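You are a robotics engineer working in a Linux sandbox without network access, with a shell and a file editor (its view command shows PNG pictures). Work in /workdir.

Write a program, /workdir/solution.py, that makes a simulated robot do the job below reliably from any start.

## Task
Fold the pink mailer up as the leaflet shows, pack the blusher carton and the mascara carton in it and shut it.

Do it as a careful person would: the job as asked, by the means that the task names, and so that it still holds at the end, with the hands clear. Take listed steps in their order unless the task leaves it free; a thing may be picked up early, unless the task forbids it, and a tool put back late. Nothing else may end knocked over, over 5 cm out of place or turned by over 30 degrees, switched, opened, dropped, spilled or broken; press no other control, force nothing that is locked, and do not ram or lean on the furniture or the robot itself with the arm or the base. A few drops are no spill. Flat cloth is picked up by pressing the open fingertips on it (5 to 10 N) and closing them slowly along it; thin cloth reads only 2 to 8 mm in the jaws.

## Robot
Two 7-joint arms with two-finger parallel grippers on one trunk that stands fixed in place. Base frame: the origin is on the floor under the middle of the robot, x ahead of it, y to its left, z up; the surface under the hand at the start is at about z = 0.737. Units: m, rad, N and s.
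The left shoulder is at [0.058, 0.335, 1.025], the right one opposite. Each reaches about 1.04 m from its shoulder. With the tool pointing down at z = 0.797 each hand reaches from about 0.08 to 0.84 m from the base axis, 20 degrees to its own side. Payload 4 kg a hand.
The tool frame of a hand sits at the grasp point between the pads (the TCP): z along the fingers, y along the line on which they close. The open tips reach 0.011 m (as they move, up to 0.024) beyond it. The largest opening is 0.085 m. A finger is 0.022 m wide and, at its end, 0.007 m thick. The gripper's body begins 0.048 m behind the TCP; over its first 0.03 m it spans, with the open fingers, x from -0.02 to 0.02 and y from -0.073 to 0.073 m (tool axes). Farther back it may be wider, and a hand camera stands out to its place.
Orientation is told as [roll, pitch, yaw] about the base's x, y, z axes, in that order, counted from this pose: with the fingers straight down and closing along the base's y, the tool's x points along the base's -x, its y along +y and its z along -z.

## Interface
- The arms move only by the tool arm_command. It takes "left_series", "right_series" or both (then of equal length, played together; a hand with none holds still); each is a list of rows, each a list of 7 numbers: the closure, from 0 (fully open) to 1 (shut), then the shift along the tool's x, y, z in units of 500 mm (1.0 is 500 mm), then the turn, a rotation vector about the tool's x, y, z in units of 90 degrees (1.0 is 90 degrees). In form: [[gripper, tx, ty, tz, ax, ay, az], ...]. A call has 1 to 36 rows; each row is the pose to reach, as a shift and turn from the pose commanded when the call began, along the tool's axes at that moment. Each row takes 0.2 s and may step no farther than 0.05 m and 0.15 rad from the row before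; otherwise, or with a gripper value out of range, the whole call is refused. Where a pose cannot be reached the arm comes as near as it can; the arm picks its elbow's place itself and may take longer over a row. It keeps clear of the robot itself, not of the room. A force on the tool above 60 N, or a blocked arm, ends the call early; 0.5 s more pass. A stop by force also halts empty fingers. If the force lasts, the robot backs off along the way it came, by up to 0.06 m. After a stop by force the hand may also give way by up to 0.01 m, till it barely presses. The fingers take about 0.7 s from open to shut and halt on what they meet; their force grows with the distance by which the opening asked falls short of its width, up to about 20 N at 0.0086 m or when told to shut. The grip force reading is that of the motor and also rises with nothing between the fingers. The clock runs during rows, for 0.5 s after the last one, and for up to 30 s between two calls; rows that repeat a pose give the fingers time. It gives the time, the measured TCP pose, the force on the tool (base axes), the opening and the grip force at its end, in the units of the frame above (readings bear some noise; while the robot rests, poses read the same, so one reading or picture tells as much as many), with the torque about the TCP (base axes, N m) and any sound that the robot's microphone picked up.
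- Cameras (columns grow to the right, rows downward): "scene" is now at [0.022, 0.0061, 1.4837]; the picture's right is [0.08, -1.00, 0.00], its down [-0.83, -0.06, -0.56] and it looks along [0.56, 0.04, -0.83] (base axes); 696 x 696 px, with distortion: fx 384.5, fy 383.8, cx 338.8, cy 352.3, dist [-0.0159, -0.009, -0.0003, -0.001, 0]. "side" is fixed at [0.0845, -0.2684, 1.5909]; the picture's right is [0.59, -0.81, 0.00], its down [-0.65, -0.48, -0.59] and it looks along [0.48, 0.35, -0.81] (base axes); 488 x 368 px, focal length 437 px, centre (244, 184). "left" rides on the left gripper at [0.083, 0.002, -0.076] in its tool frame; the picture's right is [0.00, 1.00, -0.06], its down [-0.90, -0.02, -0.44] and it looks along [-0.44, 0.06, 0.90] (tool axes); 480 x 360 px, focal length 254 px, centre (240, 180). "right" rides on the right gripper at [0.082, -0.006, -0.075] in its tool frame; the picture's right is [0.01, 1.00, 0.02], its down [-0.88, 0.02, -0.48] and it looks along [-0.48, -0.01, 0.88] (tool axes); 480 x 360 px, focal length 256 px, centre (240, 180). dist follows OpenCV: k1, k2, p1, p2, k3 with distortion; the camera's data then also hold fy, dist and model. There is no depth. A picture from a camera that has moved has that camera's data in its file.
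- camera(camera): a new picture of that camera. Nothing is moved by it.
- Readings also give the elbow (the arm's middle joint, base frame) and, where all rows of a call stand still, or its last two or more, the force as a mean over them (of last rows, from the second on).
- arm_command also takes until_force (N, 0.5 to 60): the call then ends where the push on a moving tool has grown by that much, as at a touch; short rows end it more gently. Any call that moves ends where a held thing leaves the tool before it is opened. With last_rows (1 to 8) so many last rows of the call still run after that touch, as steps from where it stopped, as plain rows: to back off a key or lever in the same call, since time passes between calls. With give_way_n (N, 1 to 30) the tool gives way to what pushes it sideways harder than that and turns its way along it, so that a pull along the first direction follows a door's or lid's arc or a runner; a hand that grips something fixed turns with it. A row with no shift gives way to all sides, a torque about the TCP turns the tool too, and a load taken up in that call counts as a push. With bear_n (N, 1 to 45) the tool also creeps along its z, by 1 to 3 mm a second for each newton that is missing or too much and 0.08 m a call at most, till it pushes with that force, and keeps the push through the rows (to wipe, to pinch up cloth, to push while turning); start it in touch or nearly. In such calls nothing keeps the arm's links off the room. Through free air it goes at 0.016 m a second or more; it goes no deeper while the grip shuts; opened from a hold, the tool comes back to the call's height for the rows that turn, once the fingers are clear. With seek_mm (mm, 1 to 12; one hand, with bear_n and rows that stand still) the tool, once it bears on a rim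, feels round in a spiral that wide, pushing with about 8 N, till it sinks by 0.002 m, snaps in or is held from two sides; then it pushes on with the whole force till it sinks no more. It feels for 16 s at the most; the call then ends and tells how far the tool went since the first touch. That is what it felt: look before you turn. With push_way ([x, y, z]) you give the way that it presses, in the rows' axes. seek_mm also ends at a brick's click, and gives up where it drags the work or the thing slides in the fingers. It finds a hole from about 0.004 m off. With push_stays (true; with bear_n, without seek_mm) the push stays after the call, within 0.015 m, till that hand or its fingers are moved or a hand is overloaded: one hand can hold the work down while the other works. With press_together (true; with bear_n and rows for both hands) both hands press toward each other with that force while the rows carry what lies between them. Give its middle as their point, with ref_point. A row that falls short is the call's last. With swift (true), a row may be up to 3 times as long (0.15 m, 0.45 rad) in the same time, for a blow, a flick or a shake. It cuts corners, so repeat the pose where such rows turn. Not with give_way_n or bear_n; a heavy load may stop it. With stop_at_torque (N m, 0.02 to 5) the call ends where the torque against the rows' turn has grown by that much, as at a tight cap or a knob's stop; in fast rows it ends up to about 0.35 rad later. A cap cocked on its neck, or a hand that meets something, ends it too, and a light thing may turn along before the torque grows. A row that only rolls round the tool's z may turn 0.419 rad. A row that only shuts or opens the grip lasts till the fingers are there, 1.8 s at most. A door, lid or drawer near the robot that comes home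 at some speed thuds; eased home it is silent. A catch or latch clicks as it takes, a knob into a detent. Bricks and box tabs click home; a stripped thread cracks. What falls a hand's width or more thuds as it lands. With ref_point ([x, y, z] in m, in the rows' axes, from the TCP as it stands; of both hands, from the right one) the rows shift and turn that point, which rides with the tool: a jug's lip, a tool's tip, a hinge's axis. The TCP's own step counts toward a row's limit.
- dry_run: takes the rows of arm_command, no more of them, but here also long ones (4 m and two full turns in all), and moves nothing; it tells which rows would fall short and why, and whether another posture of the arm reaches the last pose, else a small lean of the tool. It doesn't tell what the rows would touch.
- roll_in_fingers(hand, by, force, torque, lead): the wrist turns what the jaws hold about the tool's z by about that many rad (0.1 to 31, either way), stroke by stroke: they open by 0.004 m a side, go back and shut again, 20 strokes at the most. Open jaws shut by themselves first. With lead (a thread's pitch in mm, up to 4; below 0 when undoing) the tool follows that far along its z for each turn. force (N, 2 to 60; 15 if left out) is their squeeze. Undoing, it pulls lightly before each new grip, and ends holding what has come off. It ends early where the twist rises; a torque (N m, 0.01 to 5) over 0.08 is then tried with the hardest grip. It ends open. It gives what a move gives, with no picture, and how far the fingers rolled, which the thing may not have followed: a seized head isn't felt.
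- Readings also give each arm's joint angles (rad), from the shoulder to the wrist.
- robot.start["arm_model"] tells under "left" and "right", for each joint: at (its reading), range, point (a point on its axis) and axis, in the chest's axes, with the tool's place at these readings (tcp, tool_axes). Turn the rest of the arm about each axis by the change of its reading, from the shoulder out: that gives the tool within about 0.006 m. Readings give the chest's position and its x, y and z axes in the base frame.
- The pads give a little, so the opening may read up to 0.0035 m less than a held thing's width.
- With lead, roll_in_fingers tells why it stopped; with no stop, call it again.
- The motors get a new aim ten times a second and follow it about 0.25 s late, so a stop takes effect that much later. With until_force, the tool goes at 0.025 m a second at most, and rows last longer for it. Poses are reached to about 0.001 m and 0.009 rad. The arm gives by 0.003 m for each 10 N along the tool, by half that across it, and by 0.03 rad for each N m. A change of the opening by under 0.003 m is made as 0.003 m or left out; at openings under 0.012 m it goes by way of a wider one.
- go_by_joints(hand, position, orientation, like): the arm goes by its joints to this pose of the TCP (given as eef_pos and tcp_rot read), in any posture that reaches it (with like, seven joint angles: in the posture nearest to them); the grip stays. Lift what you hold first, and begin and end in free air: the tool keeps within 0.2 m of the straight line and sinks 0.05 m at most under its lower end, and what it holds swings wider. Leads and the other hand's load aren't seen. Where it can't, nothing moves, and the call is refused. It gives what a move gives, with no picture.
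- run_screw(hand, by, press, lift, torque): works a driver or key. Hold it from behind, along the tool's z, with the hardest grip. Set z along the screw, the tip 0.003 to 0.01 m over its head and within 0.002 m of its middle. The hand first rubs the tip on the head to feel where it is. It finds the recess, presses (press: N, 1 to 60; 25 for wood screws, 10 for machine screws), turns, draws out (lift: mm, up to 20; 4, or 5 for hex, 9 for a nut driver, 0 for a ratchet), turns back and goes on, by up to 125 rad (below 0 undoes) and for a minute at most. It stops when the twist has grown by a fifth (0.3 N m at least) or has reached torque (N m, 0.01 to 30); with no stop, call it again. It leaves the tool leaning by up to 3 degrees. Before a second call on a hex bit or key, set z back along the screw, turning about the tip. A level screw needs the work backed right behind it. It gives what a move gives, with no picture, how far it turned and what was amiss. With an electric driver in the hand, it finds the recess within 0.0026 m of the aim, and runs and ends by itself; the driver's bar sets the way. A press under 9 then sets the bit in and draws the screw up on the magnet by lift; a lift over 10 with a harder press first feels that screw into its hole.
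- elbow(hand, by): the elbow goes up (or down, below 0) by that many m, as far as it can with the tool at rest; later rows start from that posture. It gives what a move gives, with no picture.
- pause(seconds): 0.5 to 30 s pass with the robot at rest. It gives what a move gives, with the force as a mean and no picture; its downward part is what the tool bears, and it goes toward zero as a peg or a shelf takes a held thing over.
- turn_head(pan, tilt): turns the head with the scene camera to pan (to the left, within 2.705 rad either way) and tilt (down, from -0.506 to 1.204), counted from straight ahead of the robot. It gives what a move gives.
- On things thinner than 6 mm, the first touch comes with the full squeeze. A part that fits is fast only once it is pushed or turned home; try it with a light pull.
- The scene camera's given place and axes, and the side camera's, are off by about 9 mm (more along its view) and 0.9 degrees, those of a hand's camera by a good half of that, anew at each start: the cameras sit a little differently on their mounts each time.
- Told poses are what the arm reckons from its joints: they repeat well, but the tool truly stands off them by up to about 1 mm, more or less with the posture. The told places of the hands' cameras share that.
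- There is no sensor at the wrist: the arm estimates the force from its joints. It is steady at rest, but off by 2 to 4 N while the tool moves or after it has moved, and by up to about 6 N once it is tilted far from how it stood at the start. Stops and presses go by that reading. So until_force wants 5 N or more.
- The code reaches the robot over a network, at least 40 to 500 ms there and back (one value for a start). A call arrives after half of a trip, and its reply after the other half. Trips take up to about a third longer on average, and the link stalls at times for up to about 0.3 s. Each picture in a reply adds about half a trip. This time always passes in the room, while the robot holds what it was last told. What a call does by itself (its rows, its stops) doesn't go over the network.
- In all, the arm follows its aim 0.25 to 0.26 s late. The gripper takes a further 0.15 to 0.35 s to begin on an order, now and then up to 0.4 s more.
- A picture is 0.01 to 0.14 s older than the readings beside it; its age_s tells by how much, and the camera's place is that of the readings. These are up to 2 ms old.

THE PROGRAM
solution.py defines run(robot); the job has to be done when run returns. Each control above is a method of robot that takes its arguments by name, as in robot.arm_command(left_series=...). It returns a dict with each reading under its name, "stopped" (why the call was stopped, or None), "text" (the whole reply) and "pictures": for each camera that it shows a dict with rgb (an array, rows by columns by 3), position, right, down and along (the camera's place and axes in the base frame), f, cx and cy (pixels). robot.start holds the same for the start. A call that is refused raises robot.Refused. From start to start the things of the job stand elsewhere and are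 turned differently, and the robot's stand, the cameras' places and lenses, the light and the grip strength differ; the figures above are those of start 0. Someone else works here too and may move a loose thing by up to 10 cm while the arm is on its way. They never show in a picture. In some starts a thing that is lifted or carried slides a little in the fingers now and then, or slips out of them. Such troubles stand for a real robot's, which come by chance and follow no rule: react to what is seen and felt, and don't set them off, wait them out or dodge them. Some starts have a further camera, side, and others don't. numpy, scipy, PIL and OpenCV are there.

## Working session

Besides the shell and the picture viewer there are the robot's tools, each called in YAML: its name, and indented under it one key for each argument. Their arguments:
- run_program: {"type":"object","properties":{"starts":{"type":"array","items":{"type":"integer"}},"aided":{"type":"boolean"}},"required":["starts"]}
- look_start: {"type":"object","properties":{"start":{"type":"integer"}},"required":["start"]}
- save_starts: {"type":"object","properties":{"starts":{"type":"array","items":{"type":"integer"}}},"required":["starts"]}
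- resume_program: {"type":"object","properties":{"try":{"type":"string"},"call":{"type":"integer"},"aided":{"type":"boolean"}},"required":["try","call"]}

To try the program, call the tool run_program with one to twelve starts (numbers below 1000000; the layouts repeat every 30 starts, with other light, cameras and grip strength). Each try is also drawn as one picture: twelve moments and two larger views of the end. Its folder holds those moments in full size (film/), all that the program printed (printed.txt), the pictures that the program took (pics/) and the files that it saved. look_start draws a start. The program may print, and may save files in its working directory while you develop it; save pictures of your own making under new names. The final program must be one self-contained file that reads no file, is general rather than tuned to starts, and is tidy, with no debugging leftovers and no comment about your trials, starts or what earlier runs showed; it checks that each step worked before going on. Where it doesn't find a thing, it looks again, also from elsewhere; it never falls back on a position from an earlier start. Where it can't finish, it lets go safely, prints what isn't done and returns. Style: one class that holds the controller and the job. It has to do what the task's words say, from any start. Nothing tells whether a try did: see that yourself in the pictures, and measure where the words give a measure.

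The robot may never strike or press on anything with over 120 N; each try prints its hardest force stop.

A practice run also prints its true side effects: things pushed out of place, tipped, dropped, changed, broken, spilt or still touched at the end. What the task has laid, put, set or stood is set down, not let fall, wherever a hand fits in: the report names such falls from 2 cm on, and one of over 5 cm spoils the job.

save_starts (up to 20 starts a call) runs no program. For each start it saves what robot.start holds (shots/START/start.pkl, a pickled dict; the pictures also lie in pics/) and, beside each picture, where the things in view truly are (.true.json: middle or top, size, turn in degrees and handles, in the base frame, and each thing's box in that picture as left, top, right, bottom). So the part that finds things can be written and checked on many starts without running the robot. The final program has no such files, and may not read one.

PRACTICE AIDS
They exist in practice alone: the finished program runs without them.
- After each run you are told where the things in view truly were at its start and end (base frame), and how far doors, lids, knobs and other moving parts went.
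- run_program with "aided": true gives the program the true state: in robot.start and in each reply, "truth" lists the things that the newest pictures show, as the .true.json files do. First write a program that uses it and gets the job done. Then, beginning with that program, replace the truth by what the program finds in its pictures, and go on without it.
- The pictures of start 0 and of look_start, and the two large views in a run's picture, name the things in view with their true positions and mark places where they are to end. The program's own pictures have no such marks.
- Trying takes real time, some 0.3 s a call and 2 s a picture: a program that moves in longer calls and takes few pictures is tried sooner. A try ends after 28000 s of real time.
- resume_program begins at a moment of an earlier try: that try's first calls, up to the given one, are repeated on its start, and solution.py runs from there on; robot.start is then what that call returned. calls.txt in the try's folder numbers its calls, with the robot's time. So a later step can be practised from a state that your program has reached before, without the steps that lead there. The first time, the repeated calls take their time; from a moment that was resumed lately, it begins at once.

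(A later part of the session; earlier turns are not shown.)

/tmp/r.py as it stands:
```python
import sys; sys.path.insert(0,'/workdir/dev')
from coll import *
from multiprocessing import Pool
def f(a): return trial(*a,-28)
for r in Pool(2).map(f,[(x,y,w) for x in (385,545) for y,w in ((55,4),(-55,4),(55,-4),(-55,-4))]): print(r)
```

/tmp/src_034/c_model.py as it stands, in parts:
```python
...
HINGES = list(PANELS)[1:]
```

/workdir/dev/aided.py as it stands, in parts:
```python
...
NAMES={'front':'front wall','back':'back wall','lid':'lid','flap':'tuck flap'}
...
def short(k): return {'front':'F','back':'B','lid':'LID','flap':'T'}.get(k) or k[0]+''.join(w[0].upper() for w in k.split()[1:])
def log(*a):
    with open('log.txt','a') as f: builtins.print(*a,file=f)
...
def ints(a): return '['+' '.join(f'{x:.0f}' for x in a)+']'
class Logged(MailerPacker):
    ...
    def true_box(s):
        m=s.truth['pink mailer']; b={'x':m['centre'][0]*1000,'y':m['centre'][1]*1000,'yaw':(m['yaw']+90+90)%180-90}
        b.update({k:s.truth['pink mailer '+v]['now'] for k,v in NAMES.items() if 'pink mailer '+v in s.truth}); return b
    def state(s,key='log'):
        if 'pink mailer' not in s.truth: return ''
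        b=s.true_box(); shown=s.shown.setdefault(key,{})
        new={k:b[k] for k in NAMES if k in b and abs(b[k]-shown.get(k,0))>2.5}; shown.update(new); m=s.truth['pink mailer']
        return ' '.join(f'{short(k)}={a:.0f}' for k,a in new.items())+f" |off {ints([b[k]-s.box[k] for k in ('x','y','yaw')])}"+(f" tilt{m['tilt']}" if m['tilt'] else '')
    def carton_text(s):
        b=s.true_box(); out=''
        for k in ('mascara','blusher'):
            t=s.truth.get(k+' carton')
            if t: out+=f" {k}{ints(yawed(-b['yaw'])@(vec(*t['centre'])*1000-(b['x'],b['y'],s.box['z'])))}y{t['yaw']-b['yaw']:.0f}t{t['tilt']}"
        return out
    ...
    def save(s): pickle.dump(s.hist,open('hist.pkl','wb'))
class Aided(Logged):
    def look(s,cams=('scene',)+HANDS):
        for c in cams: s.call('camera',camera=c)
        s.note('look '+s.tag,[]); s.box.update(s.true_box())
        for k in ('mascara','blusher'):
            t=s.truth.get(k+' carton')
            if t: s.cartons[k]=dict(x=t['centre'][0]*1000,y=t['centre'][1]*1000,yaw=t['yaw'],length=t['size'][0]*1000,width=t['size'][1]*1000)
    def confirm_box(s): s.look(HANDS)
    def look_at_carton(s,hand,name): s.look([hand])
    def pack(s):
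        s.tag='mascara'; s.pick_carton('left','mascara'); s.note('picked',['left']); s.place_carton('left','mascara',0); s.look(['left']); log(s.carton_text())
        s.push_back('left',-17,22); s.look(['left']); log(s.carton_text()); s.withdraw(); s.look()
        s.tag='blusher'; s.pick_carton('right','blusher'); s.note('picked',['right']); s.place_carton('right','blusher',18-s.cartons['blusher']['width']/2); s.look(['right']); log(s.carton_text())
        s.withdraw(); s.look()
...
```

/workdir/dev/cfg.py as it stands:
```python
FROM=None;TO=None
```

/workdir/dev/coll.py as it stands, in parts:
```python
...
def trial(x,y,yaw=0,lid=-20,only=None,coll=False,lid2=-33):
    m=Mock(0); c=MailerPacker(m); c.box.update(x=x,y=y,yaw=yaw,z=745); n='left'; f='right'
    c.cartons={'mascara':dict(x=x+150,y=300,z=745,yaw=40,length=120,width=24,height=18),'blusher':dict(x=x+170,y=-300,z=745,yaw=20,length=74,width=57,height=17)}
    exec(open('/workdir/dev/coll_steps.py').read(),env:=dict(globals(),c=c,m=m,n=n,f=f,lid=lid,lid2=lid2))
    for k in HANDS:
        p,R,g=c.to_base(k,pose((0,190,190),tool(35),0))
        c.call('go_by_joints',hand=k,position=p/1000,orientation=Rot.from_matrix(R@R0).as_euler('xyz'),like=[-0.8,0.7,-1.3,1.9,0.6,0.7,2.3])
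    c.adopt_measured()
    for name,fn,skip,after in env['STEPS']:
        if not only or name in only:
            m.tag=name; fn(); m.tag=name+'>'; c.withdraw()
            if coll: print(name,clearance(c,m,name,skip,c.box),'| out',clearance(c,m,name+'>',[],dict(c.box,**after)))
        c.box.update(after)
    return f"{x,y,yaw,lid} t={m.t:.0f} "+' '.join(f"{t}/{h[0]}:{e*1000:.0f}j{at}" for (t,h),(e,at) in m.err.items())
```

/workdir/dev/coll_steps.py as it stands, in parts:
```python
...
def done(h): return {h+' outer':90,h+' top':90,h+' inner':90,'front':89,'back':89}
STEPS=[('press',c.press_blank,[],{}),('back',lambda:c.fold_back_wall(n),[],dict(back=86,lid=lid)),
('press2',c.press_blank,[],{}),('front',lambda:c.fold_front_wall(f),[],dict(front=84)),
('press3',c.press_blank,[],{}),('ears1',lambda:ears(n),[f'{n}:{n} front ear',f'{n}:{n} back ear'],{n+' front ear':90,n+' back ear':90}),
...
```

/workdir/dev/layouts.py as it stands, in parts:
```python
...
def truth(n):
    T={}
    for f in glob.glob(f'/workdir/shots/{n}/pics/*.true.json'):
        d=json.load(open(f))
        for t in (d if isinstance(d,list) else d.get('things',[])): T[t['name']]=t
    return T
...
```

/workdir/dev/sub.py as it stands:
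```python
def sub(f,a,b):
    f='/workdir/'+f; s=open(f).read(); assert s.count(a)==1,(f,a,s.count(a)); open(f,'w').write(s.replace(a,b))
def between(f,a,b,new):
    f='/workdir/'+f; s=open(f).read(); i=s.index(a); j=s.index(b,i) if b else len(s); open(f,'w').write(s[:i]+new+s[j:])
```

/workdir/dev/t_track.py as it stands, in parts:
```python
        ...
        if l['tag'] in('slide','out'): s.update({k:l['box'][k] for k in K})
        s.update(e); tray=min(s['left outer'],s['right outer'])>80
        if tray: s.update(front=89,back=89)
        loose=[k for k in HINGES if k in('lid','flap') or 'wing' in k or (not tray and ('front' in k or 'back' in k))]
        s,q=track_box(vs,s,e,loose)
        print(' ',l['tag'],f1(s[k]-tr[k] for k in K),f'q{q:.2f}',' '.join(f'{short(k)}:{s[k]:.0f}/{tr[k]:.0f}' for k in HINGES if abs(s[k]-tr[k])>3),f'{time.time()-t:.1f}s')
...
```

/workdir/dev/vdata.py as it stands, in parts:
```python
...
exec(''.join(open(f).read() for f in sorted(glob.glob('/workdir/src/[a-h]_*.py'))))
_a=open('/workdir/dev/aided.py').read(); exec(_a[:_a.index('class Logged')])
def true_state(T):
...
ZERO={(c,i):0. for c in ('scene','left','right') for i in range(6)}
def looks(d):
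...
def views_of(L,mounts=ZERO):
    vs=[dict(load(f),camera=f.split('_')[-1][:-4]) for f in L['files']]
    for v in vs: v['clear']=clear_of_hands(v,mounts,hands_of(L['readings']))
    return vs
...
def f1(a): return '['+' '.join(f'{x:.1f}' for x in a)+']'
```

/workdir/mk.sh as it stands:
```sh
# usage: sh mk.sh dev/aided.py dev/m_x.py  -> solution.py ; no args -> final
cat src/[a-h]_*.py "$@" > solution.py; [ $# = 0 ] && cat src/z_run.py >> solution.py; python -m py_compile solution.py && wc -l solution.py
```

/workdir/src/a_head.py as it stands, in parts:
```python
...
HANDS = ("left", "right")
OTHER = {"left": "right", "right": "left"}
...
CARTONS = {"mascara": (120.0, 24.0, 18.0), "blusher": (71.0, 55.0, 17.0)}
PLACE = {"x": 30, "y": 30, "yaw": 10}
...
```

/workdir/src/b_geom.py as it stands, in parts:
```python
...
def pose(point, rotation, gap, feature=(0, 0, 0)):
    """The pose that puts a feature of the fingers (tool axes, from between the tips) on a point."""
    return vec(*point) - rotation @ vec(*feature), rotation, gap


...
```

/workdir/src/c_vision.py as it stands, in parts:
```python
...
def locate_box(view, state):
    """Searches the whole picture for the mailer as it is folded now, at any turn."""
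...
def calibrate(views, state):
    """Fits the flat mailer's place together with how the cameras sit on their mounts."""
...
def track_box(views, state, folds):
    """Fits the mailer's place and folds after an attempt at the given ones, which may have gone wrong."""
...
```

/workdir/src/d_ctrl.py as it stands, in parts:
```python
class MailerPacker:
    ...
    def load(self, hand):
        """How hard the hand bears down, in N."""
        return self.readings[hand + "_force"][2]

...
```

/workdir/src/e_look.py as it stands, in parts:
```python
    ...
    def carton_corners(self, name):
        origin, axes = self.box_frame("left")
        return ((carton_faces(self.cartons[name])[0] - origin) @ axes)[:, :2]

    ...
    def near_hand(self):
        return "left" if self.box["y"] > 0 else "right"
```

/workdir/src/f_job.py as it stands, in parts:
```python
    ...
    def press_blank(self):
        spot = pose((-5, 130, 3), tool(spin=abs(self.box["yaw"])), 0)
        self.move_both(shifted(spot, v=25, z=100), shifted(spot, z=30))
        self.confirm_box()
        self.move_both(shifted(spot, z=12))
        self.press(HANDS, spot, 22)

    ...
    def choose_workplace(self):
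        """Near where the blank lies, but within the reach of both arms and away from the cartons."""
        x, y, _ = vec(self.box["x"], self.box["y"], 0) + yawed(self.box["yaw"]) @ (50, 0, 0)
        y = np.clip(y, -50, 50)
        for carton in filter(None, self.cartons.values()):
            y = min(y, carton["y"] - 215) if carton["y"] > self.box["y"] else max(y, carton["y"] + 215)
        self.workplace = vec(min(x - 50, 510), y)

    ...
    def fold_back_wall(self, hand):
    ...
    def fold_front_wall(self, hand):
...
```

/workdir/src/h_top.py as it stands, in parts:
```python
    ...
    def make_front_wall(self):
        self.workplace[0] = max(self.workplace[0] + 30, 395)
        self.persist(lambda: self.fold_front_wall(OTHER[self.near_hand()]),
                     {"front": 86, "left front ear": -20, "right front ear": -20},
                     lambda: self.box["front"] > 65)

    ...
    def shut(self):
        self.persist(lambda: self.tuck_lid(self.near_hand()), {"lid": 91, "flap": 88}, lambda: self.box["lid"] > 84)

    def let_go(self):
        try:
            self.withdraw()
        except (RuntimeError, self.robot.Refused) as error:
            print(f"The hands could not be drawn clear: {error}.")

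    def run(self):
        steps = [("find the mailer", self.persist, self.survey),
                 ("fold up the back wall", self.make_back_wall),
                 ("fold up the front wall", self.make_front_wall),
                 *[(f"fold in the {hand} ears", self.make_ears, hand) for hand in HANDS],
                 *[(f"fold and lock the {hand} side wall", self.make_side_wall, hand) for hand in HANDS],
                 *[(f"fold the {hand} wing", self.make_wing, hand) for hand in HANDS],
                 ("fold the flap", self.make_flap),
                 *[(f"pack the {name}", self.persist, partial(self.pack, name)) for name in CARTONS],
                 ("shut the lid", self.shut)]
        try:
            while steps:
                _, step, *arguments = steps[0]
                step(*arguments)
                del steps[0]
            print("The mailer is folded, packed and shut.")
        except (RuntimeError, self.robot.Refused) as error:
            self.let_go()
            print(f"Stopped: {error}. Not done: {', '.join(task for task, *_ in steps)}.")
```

```bash
cd /workdir && python - <<'E'
import sys; sys.path.insert(0,'dev')
from sub import *
sub('src/f_job.py','pose((-5, 130, 3)','pose((-5, 139, 3)')
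sub('src/h_top.py','+ 30, 395)','+ 30, 410)')
sub('src/h_top.py','''    def run(self):
        steps = [("find''','''    def steps(self):
        return [("find''')
between('src/h_top.py','    def steps(self)',None,'''    def steps(self):
        return [("find the mailer", partial(self.persist, self.survey)),
                ("fold up the back wall", self.make_back_wall),
                ("fold up the front wall", self.make_front_wall),
                *[(f"fold in the {hand} ears", partial(self.make_ears, hand)) for hand in HANDS],
                *[(f"lock the {hand} side wall", partial(self.make_side_wall, hand)) for hand in HANDS],
                *[(f"fold the {hand} wing", partial(self.make_wing, hand)) for hand in HANDS],
                ("fold the flap", self.make_flap),
                *[(f"pack the {name}", partial(self.persist, partial(self.pack, name))) for name in CARTONS],
                ("shut the lid", self.shut)]

    def run(self):
        steps = self.steps()
        for index, (_, step) in enumerate(steps):
            try:
                step()
            except (RuntimeError, self.robot.Refused) as error:
                self.let_go()
                print(f"Stopped: {error}. Not done: {', '.join(task for task, _ in steps[index:])}.")
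                return
        print("The mailer is folded, packed and shut.")
''')
sub('dev/coll_steps.py','c.fold_back_wall(n)','c.fold_back_wall(c.near_hand())')
sub('dev/coll_steps.py','c.fold_front_wall(f)','c.fold_front_wall(OTHER[c.near_hand()])')
between('dev/aided.py','class Aided',None,'''    def look(s,folds=None):
        b0=dict(s.box); super().look(folds)
        if 'pink mailer' in s.truth:
            b=s.true_box(); log(f'#{s.n} t{s.readings["t"]:.0f} {s.tag}',s.state(),'moved',ints([s.box[k]-b0[k] for k in PLACE]),f'q{FITS[-1][1]:.2f}',*[f'{short(k)}~{s.box[k]:.0f}' for k in NAMES if k in b and abs(s.box[k]-b[k])>4.5],'cf',*CONF)
        else: log(f'#{s.n} t{s.readings["t"]:.0f} {s.tag}',ints([s.box[k] for k in PLACE]),*[f'{short(k)}~{s.box[k]:.0f}' for k in folds or []],f'q{FITS[-1][1]:.2f}','cf',*CONF)
        CONF.clear()
    def confirm_box(s):
        try: super().confirm_box()
        finally: CONF.append(f'{FITS[-1][1]:.2f}/{np.linalg.norm([FITS[-1][0][k]-s.box[k] for k in PLACE]):.0f}')
    def choose_workplace(s):
        super().choose_workplace(); m=s.truth.get('pink mailer')
        log('survey',ints([s.box[k] for k in ('x','y','z','yaw')]),'->',ints(s.workplace),s.state(),f"dz{m['foot_top_z'][0]*1000-s.box['z']:.1f}" if m else '','q',*[f'{q:.2f}' for _,q in FITS[-7:]],ints(map(s.load,HANDS)))
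    def see_carton(s,camera,name):
        r=super().see_carton(camera,name); c=s.cartons[name]; t=s.truth.get(name+' carton')
        if not r: log('  no',name,camera,s.carton_text() if t else '')
        else: log(' ',name,camera,ints(s.carton_corners(name).mean(0)),f"y{(c['yaw']-s.box['yaw'])%180:.0f}",*(['err',ints([c['x']-t['centre'][0]*1000,c['y']-t['centre'][1]*1000,(c['yaw']-t['yaw']+90)%180-90,c['length']-t['size'][0]*1000,c['width']-t['size'][1]*1000]),f"tilt{t['tilt']}"*bool(t['tilt'])] if t else []))
        return r
    def steps(s):
        def wrap(task,step):
            def go():
                s.tag=' '.join(task.split()[-2:]).replace('the ',''); step()
                s.marks[task]=(s.n,copy.deepcopy({k:getattr(s,k) for k in ('box','mounts','cartons','locked','workplace','aim')}))
            return task,go
        L=[wrap(*x) for x in super().steps()]
        if RESUME: s.__dict__.update(pickle.loads(RESUME))
        return L[FROM:TO]
import copy
FITS=[]; CONF=[]; _fit=fit
def fit(*a,**k):
    r=_fit(*a,**k); FITS.append(r); return r
def print(*a): builtins.print(*a); log('>>',*a)
def run(robot):
    c=Logged(robot); c.marks={}
    try: c.run()
    except Exception: log('CRASH',c.tag,traceback.format_exc()[-600:])
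    finally:
        c.save(); pickle.dump(c.marks,open('marks.pkl','wb'))
        if c.truth: log(c.carton_text(),'clicks',c.clicks)
''')
open('dev/cfg.py','w').write('FROM=None;TO=None;RESUME=None\n')
E
cat > dev/resume.py <<'E'
"""usage: resume.py rundir step_index [to] -> writes dev/cfg.py, prints the call number"""
import sys,pickle
M=list(pickle.load(open(f'/workdir/runs/{sys.argv[1]}/marks.pkl','rb')).items()); i=int(sys.argv[2]); task,(n,st)=M[i-1]
open('/workdir/dev/cfg.py','w').write(f"FROM={i};TO={sys.argv[3] if len(sys.argv)>3 else None};RESUME={pickle.dumps(st)!r}\n"); print('after',task,'call',n)
E
cat > last.sh <<'E'
for d in $(ls -d runs/* | tail -${1:-1}); do echo $d; grep -v "heard: click" $d/log.txt | cut -c1-220; done; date
E
sed -i 's/for x in (385,545) for y,w in ((55,4),(-55,4),(55,-4),(-55,-4))/for x in (392,555) for y in (-60,-1,1,60) for w in (-5,5)/' /tmp/r.py; cp /tmp/r.py dev/t_reach.py; python dev/t_reach.py | cut -c1-200
cat > dev/t_cal.py <<'E'
import sys; sys.path.insert(0,'/workdir/dev')
from vdata import *
K=('x','y','z','yaw')
for d in sorted(glob.glob('/workdir/runs/034*')):
    L=looks(d); t=time.time(); vs=views_of(L[0]); tr=L[0]['truth']
    s,q=calibrate(vs,locate_box(vs[0],{**ZERO,'x':420.,'y':0.,'z':740.,'yaw':0.,**dict.fromkeys(HINGES,0.)}))
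    print(d,f1(s[k]-tr[k] for k in K),f'{q:.2f}',end=' ')
    for l in L[1:4]: vs+=views_of(l)[1:]
    s,q=calibrate(vs,s); print(f1(s[k]-tr[k] for k in K),f'{q:.2f} {time.time()-t:.1f}s')
E
python dev/t_cal.py
python - <<'E'
s=open('/workdir/dev/t_track.py').read()
s=s.replace("s.update(e); tray","tray").replace("track_box(vs,s,e,loose)","track_box(vs,s,e)")
open('/workdir/dev/t_track.py','w').write(s)
E
python dev/t_track.py | cut -c1-120
```

```text
(392, -60, -5, -28) t=597 
(392, -60, 5, -28) t=597 
(392, -1, -5, -28) t=596 
(392, -1, 5, -28) t=596 
(392, 1, -5, -28) t=596 
(392, 1, 5, -28) t=596 
(392, 60, -5, -28) t=597 
(392, 60, 5, -28) t=597 
(555, -60, -5, -28) t=599 wing2/l:5j46 wing2>/l:3j46 flap/l:26j36 tuck/l:15j345
(555, -60, 5, -28) t=599 tuck/l:3j4
(555, -1, -5, -28) t=598 
(555, -1, 5, -28) t=598 back/r:8j4 back>/r:8j67
(555, 1, -5, -28) t=599 back/l:8j4 back>/l:8j67
(555, 1, 5, -28) t=598 
(555, 60, -5, -28) t=599 
(555, 60, 5, -28) t=599 wing1/r:5j46 wing1>/r:3j46
/workdir/runs/034_start13 [-2.8 -2.3 3.5 -0.1] 0.98 [-0.3 0.5 -0.5 0.0] 0.98 1.9s
/workdir/runs/034_start16 [-1.1 -2.6 2.9 0.1] 0.99 [0.4 -0.7 -1.1 0.2] 0.98 1.8s
/workdir/runs/034_start2 [-1.0 -1.9 -0.0 0.1] 0.99 [-0.4 0.4 -0.7 0.4] 0.98 1.8s
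/workdir/runs/034_start8 [-5.9 -1.3 3.6 -0.3] 1.00 [-1.2 0.3 -1.0 -0.3] 0.97 1.8s
/workdir/runs/034_start13
  slide [-0.3 0.4 0.3] q0.99 lFE:-3/0 0.4s
  back [-0.5 0.2 -0.0] q0.99 lFE:-3/0 0.8s
  front [0.2 0.1 0.1] q0.98  0.7s
  ears1 [0.2 0.1 0.1] q0.98 lFE:-4/0 0.7s
  ears2 [-0.0 -0.3 0.1] q0.98 lFE:-3/0 0.7s
/workdir/runs/034_start16
  slide [-0.1 0.1 0.5] q0.99  0.4s
  back [0.3 -0.1 -0.0] q0.99  0.8s
  out [0.1 0.5 0.2] q0.99  0.4s
  front [-0.1 0.6 -0.2] q0.98  0.7s
  ears1 [0.8 0.6 -0.2] q0.95 F:88/82 0.6s
  ears2 [0.7 0.7 -0.1] q0.90 F:88/84 0.6s
  square [1.1 0.4 -0.3] q0.99  0.6s
  side1 [1.4 -0.1 -0.2] q0.98 rFE:85/89 rBE:86/89 0.6s
  side2 [1.2 0.4 0.2] q0.97 lFE:85/89 lBE:86/89 rFE:85/90 rBE:86/89 0.6s
  wing1 [1.3 0.1 0.1] q0.97 T:-4/0 lFE:85/90 lBE:86/89 rFE:85/90 rBE:86/89 0.4s
  wing2 [0.9 0.7 0.4] q0.96 LID:-27/-30 T:-5/0 lFE:85/90 lBE:86/90 rFE:85/90 rBE:86/89 0.4s
  flap [0.7 1.4 0.6] q0.96 LID:-31/-34 lFE:85/90 lBE:86/90 rFE:85/90 rBE:86/90 0.6s
  mascara [0.3 0.6 0.5] q0.96 lFE:85/89 lBE:86/89 rFE:85/89 rBE:86/89 0.3s
  blusher [0.2 0.7 0.5] q0.96 lFE:85/89 lBE:86/89 rFE:85/89 rBE:86/89 0.3s
  tuck [0.4 1.0 0.2] q0.96 lFE:85/89 lBE:86/90 rFE:85/89 rBE:86/90 0.6s
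/workdir/runs/034_start2
  slide [-0.4 -0.2 -0.3] q0.99  0.4s
  back [0.3 0.2 0.3] q0.96  0.8s
  out [-0.2 0.6 0.2] q0.95  0.4s
  front [0.4 -0.1 0.2] q0.93  0.7s
  ears1 [-0.2 -0.0 0.2] q0.91 F:90/82 0.6s
  ears2 [0.1 0.1 0.1] q0.95 F:90/82 0.6s
  square [-0.2 0.8 0.3] q0.93 F:84/88 0.6s
  side1 [-0.2 0.8 0.3] q0.91 LID:-23/-27 rFE:85/89 rT:92/88 rI:87/91 0.6s
  side2 [-0.3 0.5 0.1] q0.89 F:84/89 LID:-22/-27 T:-4/-0 lFE:84/89 rFE:85/89 rT:92/87 rI:87/92 0.6s
/workdir/runs/034_start8
  slide [-1.1 0.9 0.2] q0.98  0.4s
  back [-1.1 0.5 -0.3] q0.98 lFE:-3/0 0.9s
  out [-0.8 1.2 -0.0] q0.94 B:84/88 lFE:-3/0 0.4s
  front [-0.8 1.0 -0.3] q0.94  0.7s
  ears1 [-0.8 1.1 -0.2] q0.90 F:88/83 0.7s
  ears2 [-1.3 1.2 -0.3] q0.88 F:88/84 0.6s
  square [-1.0 0.8 0.1] q0.93 F:84/91 0.6s
  side1 [-1.8 0.6 0.1] q0.89 F:84/87 lFE:84/89 lT:90/94 0.6s
  side2 [-1.7 -0.2 -0.4] q0.87 F:84/89 lFE:84/89 lT:90/93 rFE:85/89 rBE:86/89 0.6s
  wing1 [-0.5 0.2 -0.4] q0.87 lFE:84/89 lT:90/93 rFE:85/89 rBE:86/89 0.4s
  wing2 [-0.3 -0.2 -0.3] q0.88 T:-3/0 lFE:84/89 lT:90/93 rFE:85/89 rBE:86/89 0.5s
  flap [-0.5 0.6 -0.3] q0.92 lFE:84/89 lT:90/93 rFE:85/89 rBE:86/90 0.6s
  mascara [0.1 0.4 -0.1] q0.91 lFE:84/89 lT:90/93 rFE:85/89 rBE:86/89 0.3s
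```

```bash
cd /workdir && sed -i 's/np.clip(y, -50, 50)/np.clip(y, -35, 35)/' src/f_job.py && sh mk.sh dev/aided.py dev/cfg.py
```

```text
1258 solution.py
```

run_program:
  starts: [0,1,2,8,11,13]
  aided: true

```text
start 0: the program ran to its end; ended at 9 s after 6 calls; force stops 0; side effects: none; picture: runs/035_start0/film.png
truly, at the start (base frame, m): pink mailer middle [0.434, -0.045, 0.738], turned -75.0 degrees; blusher carton middle [0.553, -0.295, 0.746], turned -145.0 degrees; pink mailer inside top [0.437, -0.044, 0.74], turned -75.0 degrees; mascara carton middle [0.562, 0.304, 0.746], turned -109.0 degrees; pink mailer left back ear middle [0.485, 0.079, 0.738], turned to 0.0 degrees (shut 90.0, open 0.0); pink mailer left lid wing middle [0.567, 0.093, 0.738], turned to 0.0 degrees (shut 90.0, open 0.0); pink mailer left inner wall middle [0.386, 0.137, 0.738], turned to -0.0 degrees (shut 90.0, open 0.0); pink mailer left wall top middle [0.394, 0.104, 0.738], turned to -0.0 degrees (shut 90.0, open 0.0); pink mailer right inner wall middle [0.481, -0.228, 0.738], turned to -0.0 degrees (shut 90.0, open 0.0); pink mailer right wall top middle [0.473, -0.195, 0.738], turned to -0.0 degrees (shut 90.0, open 0.0); pink mailer right outer wall middle [0.464, -0.162, 0.738], turned to -0.0 degrees (shut 90.0, open 0.0); pink mailer left outer wall middle [0.403, 0.071, 0.738], turned to -0.0 degrees (shut 90.0, open 0.0); pink mailer right back ear middle [0.54, -0.129, 0.738], turned to 0.0 degrees (shut 90.0, open 0.0); pink mailer right front ear middle [0.382, -0.17, 0.738], turned to -0.0 degrees (shut 90.0, open 0.0); pink mailer right lid wing middle [0.618, -0.101, 0.738], turned to 0.0 degrees (shut 90.0, open 0.0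); ribbed beaker middle [0.644, 0.463, 0.812], turned -70.0 degrees
truly, at the end (base frame, m): pink mailer middle [0.434, -0.045, 0.738], turned -75.0 degrees; blusher carton middle [0.553, -0.295, 0.746], turned -145.0 degrees; pink mailer inside top [0.437, -0.044, 0.74], turned -75.0 degrees; mascara carton middle [0.562, 0.304, 0.746], turned -109.0 degrees; pink mailer right inner wall middle [0.481, -0.228, 0.738], turned to -0.0 degrees (shut 90.0, open 0.0); pink mailer right wall top middle [0.473, -0.195, 0.738], turned to -0.0 degrees (shut 90.0, open 0.0); pink mailer right front ear middle [0.382, -0.17, 0.738], turned to -0.0 degrees (shut 90.0, open 0.0); pink mailer right outer wall middle [0.464, -0.162, 0.738], turned to -0.0 degrees (shut 90.0, open 0.0); pink mailer left inner wall middle [0.386, 0.137, 0.738], turned to -0.0 degrees (shut 90.0, open 0.0); pink mailer left wall top middle [0.394, 0.104, 0.738], turned to -0.0 degrees (shut 90.0, open 0.0); ribbed beaker middle [0.644, 0.463, 0.812], turned -70.0 degrees; pink mailer right back ear middle [0.54, -0.129, 0.738], turned to 0.0 degrees (shut 90.0, open 0.0); pink mailer left outer wall middle [0.403, 0.071, 0.738], turned to -0.0 degrees (shut 90.0, open 0.0); pink mailer left back ear middle [0.485, 0.079, 0.738], turned to 0.0 degrees (shut 90.0, open 0.0); pink mailer front wall middle [0.354, -0.066, 0.738], turned to 0.0 degrees (shut 90.0, open 0.0); pink mailer left lid wing middle [0.567, 0.093, 0.738], turned to 0.0 degrees (shut 90.0, open 0.0)
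truly, parts that move: pink mailer left back ear turns from 90 (shut) to 0 (open) degrees: 0 at the start, 0 to 0 on the way, 0 at the end; pink mailer left lid wing turns from 90 (shut) to 0 (open) degrees: 0 at the start, 0 to 0 on the way, 0 at the end; pink mailer left inner wall turns from 90 (shut) to 0 (open) degrees: -0 at the start, -0 to -0 on the way, -0 at the end; pink mailer left wall top turns from 90 (shut) to 0 (open) degrees: -0 at the start, -0 to -0 on the way, -0 at the end; pink mailer right inner wall turns from 90 (shut) to 0 (open) degrees: -0 at the start, -0 to -0 on the way, -0 at the end; pink mailer right wall top turns from 90 (shut) to 0 (open) degrees: -0 at the start, -0 to -0 on the way, -0 at the end; pink mailer right outer wall turns from 90 (shut) to 0 (open) degrees: -0 at the start, -0 to -0 on the way, -0 at the end; pink mailer left outer wall turns from 90 (shut) to 0 (open) degrees: -0 at the start, -0 to -0 on the way, -0 at the end

start 1: the program ran to its end; ended at 8 s after 6 calls; force stops 0; side effects: none; picture: runs/035_start1/film.png
truly, at the start (base frame, m): pink mailer middle [0.374, 0.126, 0.742], turned -76.0 degrees; blusher carton middle [0.535, -0.281, 0.749], turned -93.0 degrees; pink mailer inside top [0.378, 0.127, 0.744], turned -76.0 degrees; mascara carton middle [0.506, 0.375, 0.75], turned -100.0 degrees; pink mailer right inner wall middle [0.419, -0.058, 0.742], turned to -0.0 degrees (shut 90.0, open 0.0); pink mailer right back ear middle [0.479, 0.041, 0.742], turned to 0.0 degrees (shut 90.0, open 0.0); pink mailer right wall top middle [0.411, -0.025, 0.742], turned to -0.0 degrees (shut 90.0, open 0.0); pink mailer right lid wing middle [0.557, 0.068, 0.742],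 turned to 0.0 degrees (shut 90.0, open 0.0); pink mailer right outer wall middle [0.403, 0.009, 0.742], turned to -0.0 degrees (shut 90.0, open 0.0); pink mailer left back ear middle [0.428, 0.25, 0.742], turned to 0.0 degrees (shut 90.0, open 0.0); pink mailer left lid wing middle [0.51, 0.262, 0.742], turned to 0.0 degrees (shut 90.0, open 0.0); pink mailer left wall top middle [0.337, 0.276, 0.742], turned to -0.0 degrees (shut 90.0, open 0.0); pink mailer left inner wall middle [0.329, 0.309, 0.742], turned to -0.0 degrees (shut 90.0, open 0.0); pink mailer left outer wall middle [0.345, 0.242, 0.742], turned to -0.0 degrees (shut 90.0, open 0.0); pink mailer right front ear middle [0.32, 0.002, 0.742], turned to -0.0 degrees (shut 90.0, open 0.0); pink mailer back wall middle [0.455, 0.146, 0.742], turned to -0.0 degrees (shut 90.0, open 0.0)
truly, at the end (base frame, m): pink mailer middle [0.374, 0.126, 0.742], turned -76.0 degrees; blusher carton middle [0.535, -0.281, 0.749], turned -93.0 degrees; pink mailer inside top [0.378, 0.127, 0.744], turned -76.0 degrees; mascara carton middle [0.506, 0.375, 0.75], turned -100.0 degrees; pink mailer left back ear middle [0.428, 0.25, 0.742], turned to 0.0 degrees (shut 90.0, open 0.0); pink mailer left wall top middle [0.337, 0.276, 0.742], turned to -0.0 degrees (shut 90.0, open 0.0); pink mailer left inner wall middle [0.329, 0.309, 0.742], turned to -0.0 degrees (shut 90.0, open 0.0); pink mailer left outer wall middle [0.345, 0.242, 0.742], turned to -0.0 degrees (shut 90.0, open 0.0); pink mailer left lid wing middle [0.51, 0.262, 0.742], turned to 0.0 degrees (shut 90.0, open 0.0); pink mailer left front ear middle [0.269, 0.211, 0.742], turned to -0.0 degrees (shut 90.0, open 0.0); pink mailer back wall middle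 [0.455, 0.146, 0.742], turned to -0.0 degrees (shut 90.0, open 0.0); pink mailer lid middle [0.534, 0.165, 0.742], turned to -0.0 degrees (shut 90.0, open 0.0); pink mailer front wall middle [0.294, 0.106, 0.742], turned to 0.0 degrees (shut 90.0, open 0.0); pink mailer tuck flap middle [0.609, 0.184, 0.742], turned to -0.0 degrees (shut 90.0, open 0.0); pink mailer right inner wall middle [0.419, -0.058, 0.742], turned to -0.0 degrees (shut 90.0, open 0.0); pink mailer right back ear middle [0.479, 0.041, 0.742], turned to 0.0 degrees (shut 90.0, open 0.0)
truly, parts that move: pink mailer right inner wall turns from 90 (shut) to 0 (open) degrees: -0 at the start, -0 to -0 on the way, -0 at the end; pink mailer right back ear turns from 90 (shut) to 0 (open) degrees: 0 at the start, 0 to 0 on the way, 0 at the end; pink mailer right wall top turns from 90 (shut) to 0 (open) degrees: -0 at the start, -0 to -0 on the way, -0 at the end; pink mailer right lid wing turns from 90 (shut) to 0 (open) degrees: 0 at the start, 0 to 0 on the way, 0 at the end; pink mailer right outer wall turns from 90 (shut) to 0 (open) degrees: -0 at the start, -0 to -0 on the way, -0 at the end; pink mailer left back ear turns from 90 (shut) to 0 (open) degrees: 0 at the start, 0 to 0 on the way, 0 at the end; pink mailer left lid wing turns from 90 (shut) to 0 (open) degrees: 0 at the start, 0 to 0 on the way, 0 at the end; pink mailer left wall top turns from 90 (shut) to 0 (open) degrees: -0 at the start, -0 to -0 on the way, -0 at the end

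start 2: the program ran to its end; ended at 21 s after 6 calls; force stops 0; side effects: none; picture: runs/035_start2/film.png
truly, at the start (base frame, m): pink mailer middle [0.543, 0.098, 0.737], turned -121.0 degrees; blusher carton middle [0.704, -0.27, 0.744], turned -108.0 degrees; pink mailer inside top [0.546, 0.096, 0.738], turned -121.0 degrees; mascara carton middle [0.751, 0.316, 0.744], turned 76.0 degrees; pink mailer left front ear middle [0.528, 0.232, 0.737], turned to -0.0 degrees (shut 90.0, open 0.0); pink mailer front wall middle [0.472, 0.14, 0.737], turned to 0.0 degrees (shut 90.0, open 0.0); soap dispenser middle [0.559, -0.408, 0.818], turned 14.0 degrees; pink mailer left outer wall middle [0.604, 0.201, 0.737], turned to -0.0 degrees (shut 90.0, open 0.0); pink mailer left wall top middle [0.622, 0.231, 0.737], turned to -0.0 degrees (shut 90.0, open 0.0); pink mailer left inner wall middle [0.639, 0.26, 0.737], turned to -0.0 degrees (shut 90.0, open 0.0); pink mailer right front ear middle [0.418, 0.047, 0.737], turned to -0.0 degrees (shut 90.0, open 0.0); pink mailer left back ear middle [0.668, 0.149, 0.737], turned to 0.0 degrees (shut 90.0, open 0.0); pink mailer back wall middle [0.614, 0.055, 0.737], turned to -0.0 degrees (shut 90.0, open 0.0); pink mailer right outer wall middle [0.481, -0.005, 0.737], turned to -0.0 degrees (shut 90.0, open 0.0)
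truly, at the end (base frame, m): pink mailer middle [0.543, 0.098, 0.737], turned -121.0 degrees; blusher carton middle [0.704, -0.27, 0.744], turned -108.0 degrees; pink mailer inside top [0.546, 0.096, 0.738], turned -121.0 degrees; mascara carton middle [0.751, 0.316, 0.744], turned 76.0 degrees; soap dispenser middle [0.559, -0.408, 0.818], turned 14.0 degrees; pink mailer left front ear middle [0.528, 0.232, 0.737], turned to -0.0 degrees (shut 90.0, open 0.0); pink mailer front wall middle [0.472, 0.14, 0.737], turned to 0.0 degrees (shut 90.0, open 0.0); pink mailer left outer wall middle [0.604, 0.201, 0.737], turned to -0.0 degrees (shut 90.0, open 0.0); pink mailer left wall top middle [0.622, 0.231, 0.737], turned to -0.0 degrees (shut 90.0, open 0.0); pink mailer right inner wall middle [0.446, -0.064, 0.737], turned to -0.0 degrees (shut 90.0, open 0.0); pink mailer left inner wall middle [0.639, 0.26, 0.737], turned to -0.0 degrees (shut 90.0, open 0.0); pink mailer right front ear middle [0.418, 0.047, 0.737], turned to -0.0 degrees (shut 90.0, open 0.0); pink mailer right wall top middle [0.464, -0.035, 0.737], turned to -0.0 degrees (shut 90.0, open 0.0)
truly, parts that move: pink mailer left front ear turns from 90 (shut) to 0 (open) degrees: -0 at the start, -0 to -0 on the way, -0 at the end; pink mailer front wall turns from 90 (shut) to 0 (open) degrees: 0 at the start, 0 to 0 on the way, 0 at the end; pink mailer left outer wall turns from 90 (shut) to 0 (open) degrees: -0 at the start, -0 to -0 on the way, -0 at the end; pink mailer left wall top turns from 90 (shut) to 0 (open) degrees: -0 at the start, -0 to -0 on the way, -0 at the end; pink mailer left inner wall turns from 90 (shut) to 0 (open) degrees: -0 at the start, -0 to -0 on the way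, -0 at the end; pink mailer right front ear turns from 90 (shut) to 0 (open) degrees: -0 at the start, -0 to -0 on the way, -0 at the end; pink mailer left back ear turns from 90 (shut) to 0 (open) degrees: 0 at the start, 0 to 0 on the way, 0 at the end; pink mailer back wall turns from 90 (shut) to 0 (open) degrees: -0 at the start, -0 to -0 on the way, -0 at the end

start 8: the program ran to its end; ended at 7 s after 6 calls; force stops 0; side effects: none; picture: runs/035_start8/film.png
truly, at the start (base frame, m): pink mailer middle [0.331, -0.046, 0.737], turned -87.0 degrees; blusher carton middle [0.517, -0.373, 0.744], turned -76.0 degrees; pink mailer inside top [0.335, -0.046, 0.739], turned -87.0 degrees; mascara carton middle [0.483, 0.328, 0.745], turned 33.0 degrees; pink mailer right lid wing middle [0.5, -0.138, 0.737], turned to 0.0 degrees (shut 90.0, open 0.0); pink mailer right back ear middle [0.418, -0.15, 0.737], turned to 0.0 degrees (shut 90.0, open 0.0); pink mailer right inner wall middle [0.34, -0.235, 0.737], turned to -0.0 degrees (shut 90.0, open 0.0); pink mailer right wall top middle [0.339, -0.201, 0.737], turned to -0.0 degrees (shut 90.0, open 0.0); pink mailer right outer wall middle [0.337, -0.166, 0.737], turned to -0.0 degrees (shut 90.0, open 0.0); pink mailer left back ear middle [0.407, 0.065, 0.737], turned to 0.0 degrees (shut 90.0, open 0.0); pink mailer left lid wing middle [0.49, 0.062, 0.737], turned to 0.0 degrees (shut 90.0, open 0.0); pink mailer lid middle [0.495, -0.038, 0.737], turned to -0.0 degrees (shut 90.0, open 0.0); pink mailer back wall middle [0.414, -0.042, 0.737], turned to -0.0 degrees (shut 90.0, open 0.0); pink mailer left wall top middle [0.324, 0.108, 0.737], turned to -0.0 degrees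 (shut 90.0, open 0.0); pink mailer left inner wall middle [0.322, 0.142, 0.737], turned to -0.0 degrees (shut 90.0, open 0.0); pink mailer left outer wall middle [0.325, 0.074, 0.737], turned to -0.0 degrees (shut 90.0, open 0.0)
truly, at the end (base frame, m): pink mailer middle [0.331, -0.046, 0.737], turned -87.0 degrees; blusher carton middle [0.517, -0.373, 0.744], turned -76.0 degrees; pink mailer inside top [0.335, -0.046, 0.739], turned -87.0 degrees; mascara carton middle [0.483, 0.328, 0.745], turned 33.0 degrees; pink mailer right inner wall middle [0.34, -0.235, 0.737], turned to -0.0 degrees (shut 90.0, open 0.0); pink mailer right wall top middle [0.339, -0.201, 0.737], turned to -0.0 degrees (shut 90.0, open 0.0); pink mailer right outer wall middle [0.337, -0.166, 0.737], turned to -0.0 degrees (shut 90.0, open 0.0); pink mailer right back ear middle [0.418, -0.15, 0.737], turned to 0.0 degrees (shut 90.0, open 0.0); pink mailer left inner wall middle [0.322, 0.142, 0.737], turned to -0.0 degrees (shut 90.0, open 0.0); pink mailer right lid wing middle [0.5, -0.138, 0.737], turned to 0.0 degrees (shut 90.0, open 0.0); pink mailer right front ear middle [0.255, -0.158, 0.737], turned to -0.0 degrees (shut 90.0, open 0.0); pink mailer left wall top middle [0.324, 0.108, 0.737], turned to -0.0 degrees (shut 90.0, open 0.0); pink mailer left back ear middle [0.407, 0.065, 0.737], turned to 0.0 degrees (shut 90.0, open 0.0); pink mailer left outer wall middle [0.325, 0.074, 0.737], turned to -0.0 degrees (shut 90.0, open 0.0); pink mailer left lid wing middle [0.49, 0.062, 0.737], turned to 0.0 degrees (shut 90.0, open 0.0); pink mailer back wall middle [0.414, -0.042, 0.737], turned to -0.0 degrees (shut 90.0, open 0.0)
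truly, parts that move: pink mailer right lid wing turns from 90 (shut) to 0 (open) degrees: 0 at the start, 0 to 0 on the way, 0 at the end; pink mailer right back ear turns from 90 (shut) to 0 (open) degrees: 0 at the start, 0 to 0 on the way, 0 at the end; pink mailer right inner wall turns from 90 (shut) to 0 (open) degrees: -0 at the start, -0 to -0 on the way, -0 at the end; pink mailer right wall top turns from 90 (shut) to 0 (open) degrees: -0 at the start, -0 to -0 on the way, -0 at the end; pink mailer right outer wall turns from 90 (shut) to 0 (open) degrees: -0 at the start, -0 to -0 on the way, -0 at the end; pink mailer left back ear turns from 90 (shut) to 0 (open) degrees: 0 at the start, 0 to 0 on the way, 0 at the end; pink mailer left lid wing turns from 90 (shut) to 0 (open) degrees: 0 at the start, 0 to 0 on the way, 0 at the end; pink mailer lid turns from 90 (shut) to 0 (open) degrees: -0 at the start, -0 to -0 on the way, -0 at the end

start 11: the program ran to its end; ended at 22 s after 6 calls; force stops 0; side effects: none; picture: runs/035_start11/film.png
truly, at the start (base frame, m): pink mailer middle [0.321, 0.032, 0.732], turned -93.0 degrees; blusher carton middle [0.475, -0.291, 0.739], turned -76.0 degrees; pink mailer inside top [0.325, 0.032, 0.734], turned -93.0 degrees; mascara carton middle [0.515, 0.34, 0.74], turned 5.0 degrees; pink mailer right lid wing middle [0.48, -0.076, 0.732], turned to 0.0 degrees (shut 90.0, open 0.0); mailer leaflet middle [0.758, -0.094, 0.863], turned -81.0 degrees; pink mailer right back ear middle [0.397, -0.079, 0.732], turned to 0.0 degrees (shut 90.0, open 0.0); pink mailer left inner wall middle [0.33, 0.221, 0.732], turned to -0.0 degrees (shut 90.0, open 0.0); pink mailer tuck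 flap middle [0.563, 0.02, 0.732], turned to -0.0 degrees (shut 90.0, open 0.0); pink mailer lid middle [0.485, 0.024, 0.732], turned to -0.0 degrees (shut 90.0, open 0.0); pink mailer right inner wall middle [0.312, -0.157, 0.732], turned to -0.0 degrees (shut 90.0, open 0.0); pink mailer left back ear middle [0.408, 0.136, 0.732], turned to 0.0 degrees (shut 90.0, open 0.0); pink mailer right wall top middle [0.314, -0.123, 0.732], turned to -0.0 degrees (shut 90.0, open 0.0); pink mailer left wall top middle [0.329, 0.187, 0.732], turned to -0.0 degrees (shut 90.0, open 0.0); pink mailer left lid wing middle [0.49, 0.124, 0.732], turned to 0.0 degrees (shut 90.0, open 0.0); pink mailer right outer wall middle [0.315, -0.088, 0.732], turned to -0.0 degrees (shut 90.0, open 0.0)
truly, at the end (base frame, m): pink mailer middle [0.321, 0.032, 0.732], turned -93.0 degrees; blusher carton middle [0.475, -0.291, 0.739], turned -76.0 degrees; pink mailer inside top [0.325, 0.032, 0.734], turned -93.0 degrees; mascara carton middle [0.515, 0.34, 0.74], turned 5.0 degrees; soap dispenser middle [0.372, -0.491, 0.813], turned -30.0 degrees; pink mailer left inner wall middle [0.33, 0.221, 0.732], turned to -0.0 degrees (shut 90.0, open 0.0); pink mailer left wall top middle [0.329, 0.187, 0.732], turned to -0.0 degrees (shut 90.0, open 0.0); pink mailer left back ear middle [0.408, 0.136, 0.732], turned to 0.0 degrees (shut 90.0, open 0.0); pink mailer left outer wall middle [0.327, 0.152, 0.732], turned to -0.0 degrees (shut 90.0, open 0.0); pink mailer right inner wall middle [0.312, -0.157, 0.732], turned to -0.0 degrees (shut 90.0, open 0.0); micellar water bottle middle [0.63, -0.43, 0.799], turned 42.0 degrees; pink mailer right wall top middle [0.314, -0.123, 0.732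], turned to -0.0 degrees (shut 90.0, open 0.0); pink mailer left lid wing middle [0.49, 0.124, 0.732], turned to 0.0 degrees (shut 90.0, open 0.0); pink mailer left front ear middle [0.245, 0.143, 0.732], turned to -0.0 degrees (shut 90.0, open 0.0); pink mailer right back ear middle [0.397, -0.079, 0.732], turned to 0.0 degrees (shut 90.0, open 0.0); pink mailer right outer wall middle [0.315, -0.088, 0.732], turned to -0.0 degrees (shut 90.0, open 0.0)
truly, parts that move: pink mailer right lid wing turns from 90 (shut) to 0 (open) degrees: 0 at the start, 0 to 0 on the way, 0 at the end; pink mailer right back ear turns from 90 (shut) to 0 (open) degrees: 0 at the start, 0 to 0 on the way, 0 at the end; pink mailer left inner wall turns from 90 (shut) to 0 (open) degrees: -0 at the start, -0 to -0 on the way, -0 at the end; pink mailer tuck flap turns from 90 (shut) to 0 (open) degrees: -0 at the start, -0 to -0 on the way, -0 at the end; pink mailer lid turns from 90 (shut) to 0 (open) degrees: -0 at the start, -0 to -0 on the way, -0 at the end; pink mailer right inner wall turns from 90 (shut) to 0 (open) degrees: -0 at the start, -0 to -0 on the way, -0 at the end; pink mailer left back ear turns from 90 (shut) to 0 (open) degrees: 0 at the start, 0 to 0 on the way, 0 at the end; pink mailer right wall top turns from 90 (shut) to 0 (open) degrees: -0 at the start, -0 to -0 on the way, -0 at the end

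start 13: the program ran to its end; ended at 7 s after 6 calls; force stops 0; side effects: none; picture: runs/035_start13/film.png
truly, at the start (base frame, m): pink mailer middle [0.393, -0.061, 0.741], turned -108.0 degrees; blusher carton middle [0.636, -0.257, 0.748], turned -94.0 degrees; pink mailer inside top [0.397, -0.062, 0.742], turned -108.0 degrees; mascara carton middle [0.591, 0.303, 0.748], turned 84.0 degrees; pink mailer right lid wing middle [0.518, -0.206, 0.741], turned to 0.0 degrees (shut 90.0, open 0.0); pink mailer left inner wall middle [0.451, 0.119, 0.741], turned to -0.0 degrees (shut 90.0, open 0.0); pink mailer left wall top middle [0.441, 0.087, 0.741], turned to -0.0 degrees (shut 90.0, open 0.0); pink mailer right back ear middle [0.437, -0.188, 0.741], turned to 0.0 degrees (shut 90.0, open 0.0); pink mailer left outer wall middle [0.43, 0.054, 0.741], turned to -0.0 degrees (shut 90.0, open 0.0); pink mailer left back ear middle [0.504, 0.017, 0.741], turned to 0.0 degrees (shut 90.0, open 0.0); pink mailer tuck flap middle [0.623, -0.135, 0.741], turned to -0.0 degrees (shut 90.0, open 0.0); pink mailer lid middle [0.549, -0.111, 0.741], turned to -0.0 degrees (shut 90.0, open 0.0); pink mailer right inner wall middle [0.335, -0.24, 0.741], turned to -0.0 degrees (shut 90.0, open 0.0); pink mailer left lid wing middle [0.58, -0.016, 0.741], turned to 0.0 degrees (shut 90.0, open 0.0); pink mailer right wall top middle [0.345, -0.208, 0.741], turned to -0.0 degrees (shut 90.0, open 0.0); pink mailer left front ear middle [0.348, 0.067, 0.741], turned to -0.0 degrees (shut 90.0, open 0.0)
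truly, at the end (base frame, m): pink mailer middle [0.393, -0.061, 0.741], turned -108.0 degrees; blusher carton middle [0.636, -0.257, 0.748], turned -94.0 degrees; pink mailer inside top [0.397, -0.062, 0.742], turned -108.0 degrees; mascara carton middle [0.591, 0.303, 0.748], turned 84.0 degrees; pink mailer right inner wall middle [0.335, -0.24, 0.741], turned to -0.0 degrees (shut 90.0, open 0.0); pink mailer right wall top middle [0.345, -0.208, 0.741], turned to -0.0 degrees (shut 90.0, open 0.0); pink mailer right back ear middle [0.437, -0.188, 0.741], turned to 0.0 degrees (shut 90.0, open 0.0); pink mailer right outer wall middle [0.356, -0.175, 0.741], turned to -0.0 degrees (shut 90.0, open 0.0); pink mailer right lid wing middle [0.518, -0.206, 0.741], turned to 0.0 degrees (shut 90.0, open 0.0); pink mailer left inner wall middle [0.451, 0.119, 0.741], turned to -0.0 degrees (shut 90.0, open 0.0); pink mailer right front ear middle [0.282, -0.138, 0.741], turned to -0.0 degrees (shut 90.0, open 0.0); pink mailer left wall top middle [0.441, 0.087, 0.741], turned to -0.0 degrees (shut 90.0, open 0.0); pink mailer back wall middle [0.472, -0.086, 0.741], turned to -0.0 degrees (shut 90.0, open 0.0); pink mailer left front ear middle [0.348, 0.067, 0.741], turned to -0.0 degrees (shut 90.0, open 0.0); pink mailer lid middle [0.549, -0.111, 0.741], turned to -0.0 degrees (shut 90.0, open 0.0); pink mailer left outer wall middle [0.43, 0.054, 0.741], turned to -0.0 degrees (shut 90.0, open 0.0)
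truly, parts that move: pink mailer right lid wing turns from 90 (shut) to 0 (open) degrees: 0 at the start, 0 to 0 on the way, 0 at the end; pink mailer left inner wall turns from 90 (shut) to 0 (open) degrees: -0 at the start, -0 to -0 on the way, -0 at the end; pink mailer left wall top turns from 90 (shut) to 0 (open) degrees: -0 at the start, -0 to -0 on the way, -0 at the end; pink mailer right back ear turns from 90 (shut) to 0 (open) degrees: 0 at the start, 0 to 0 on the way, 0 at the end; pink mailer left outer wall turns from 90 (shut) to 0 (open) degrees: -0 at the start, -0 to -0 on the way, -0 at the end; pink mailer left back ear turns from 90 (shut) to 0 (open) degrees: 0 at the start, 0 to 0 on the way, 0 at the end; pink mailer tuck flap turns from 90 (shut) to 0 (open) degrees: -0 at the start, -0 to -0 on the way, -0 at the end; pink mailer lid turns from 90 (shut) to 0 (open) degrees: -0 at the start, -0 to -0 on the way, -0 at the end
```

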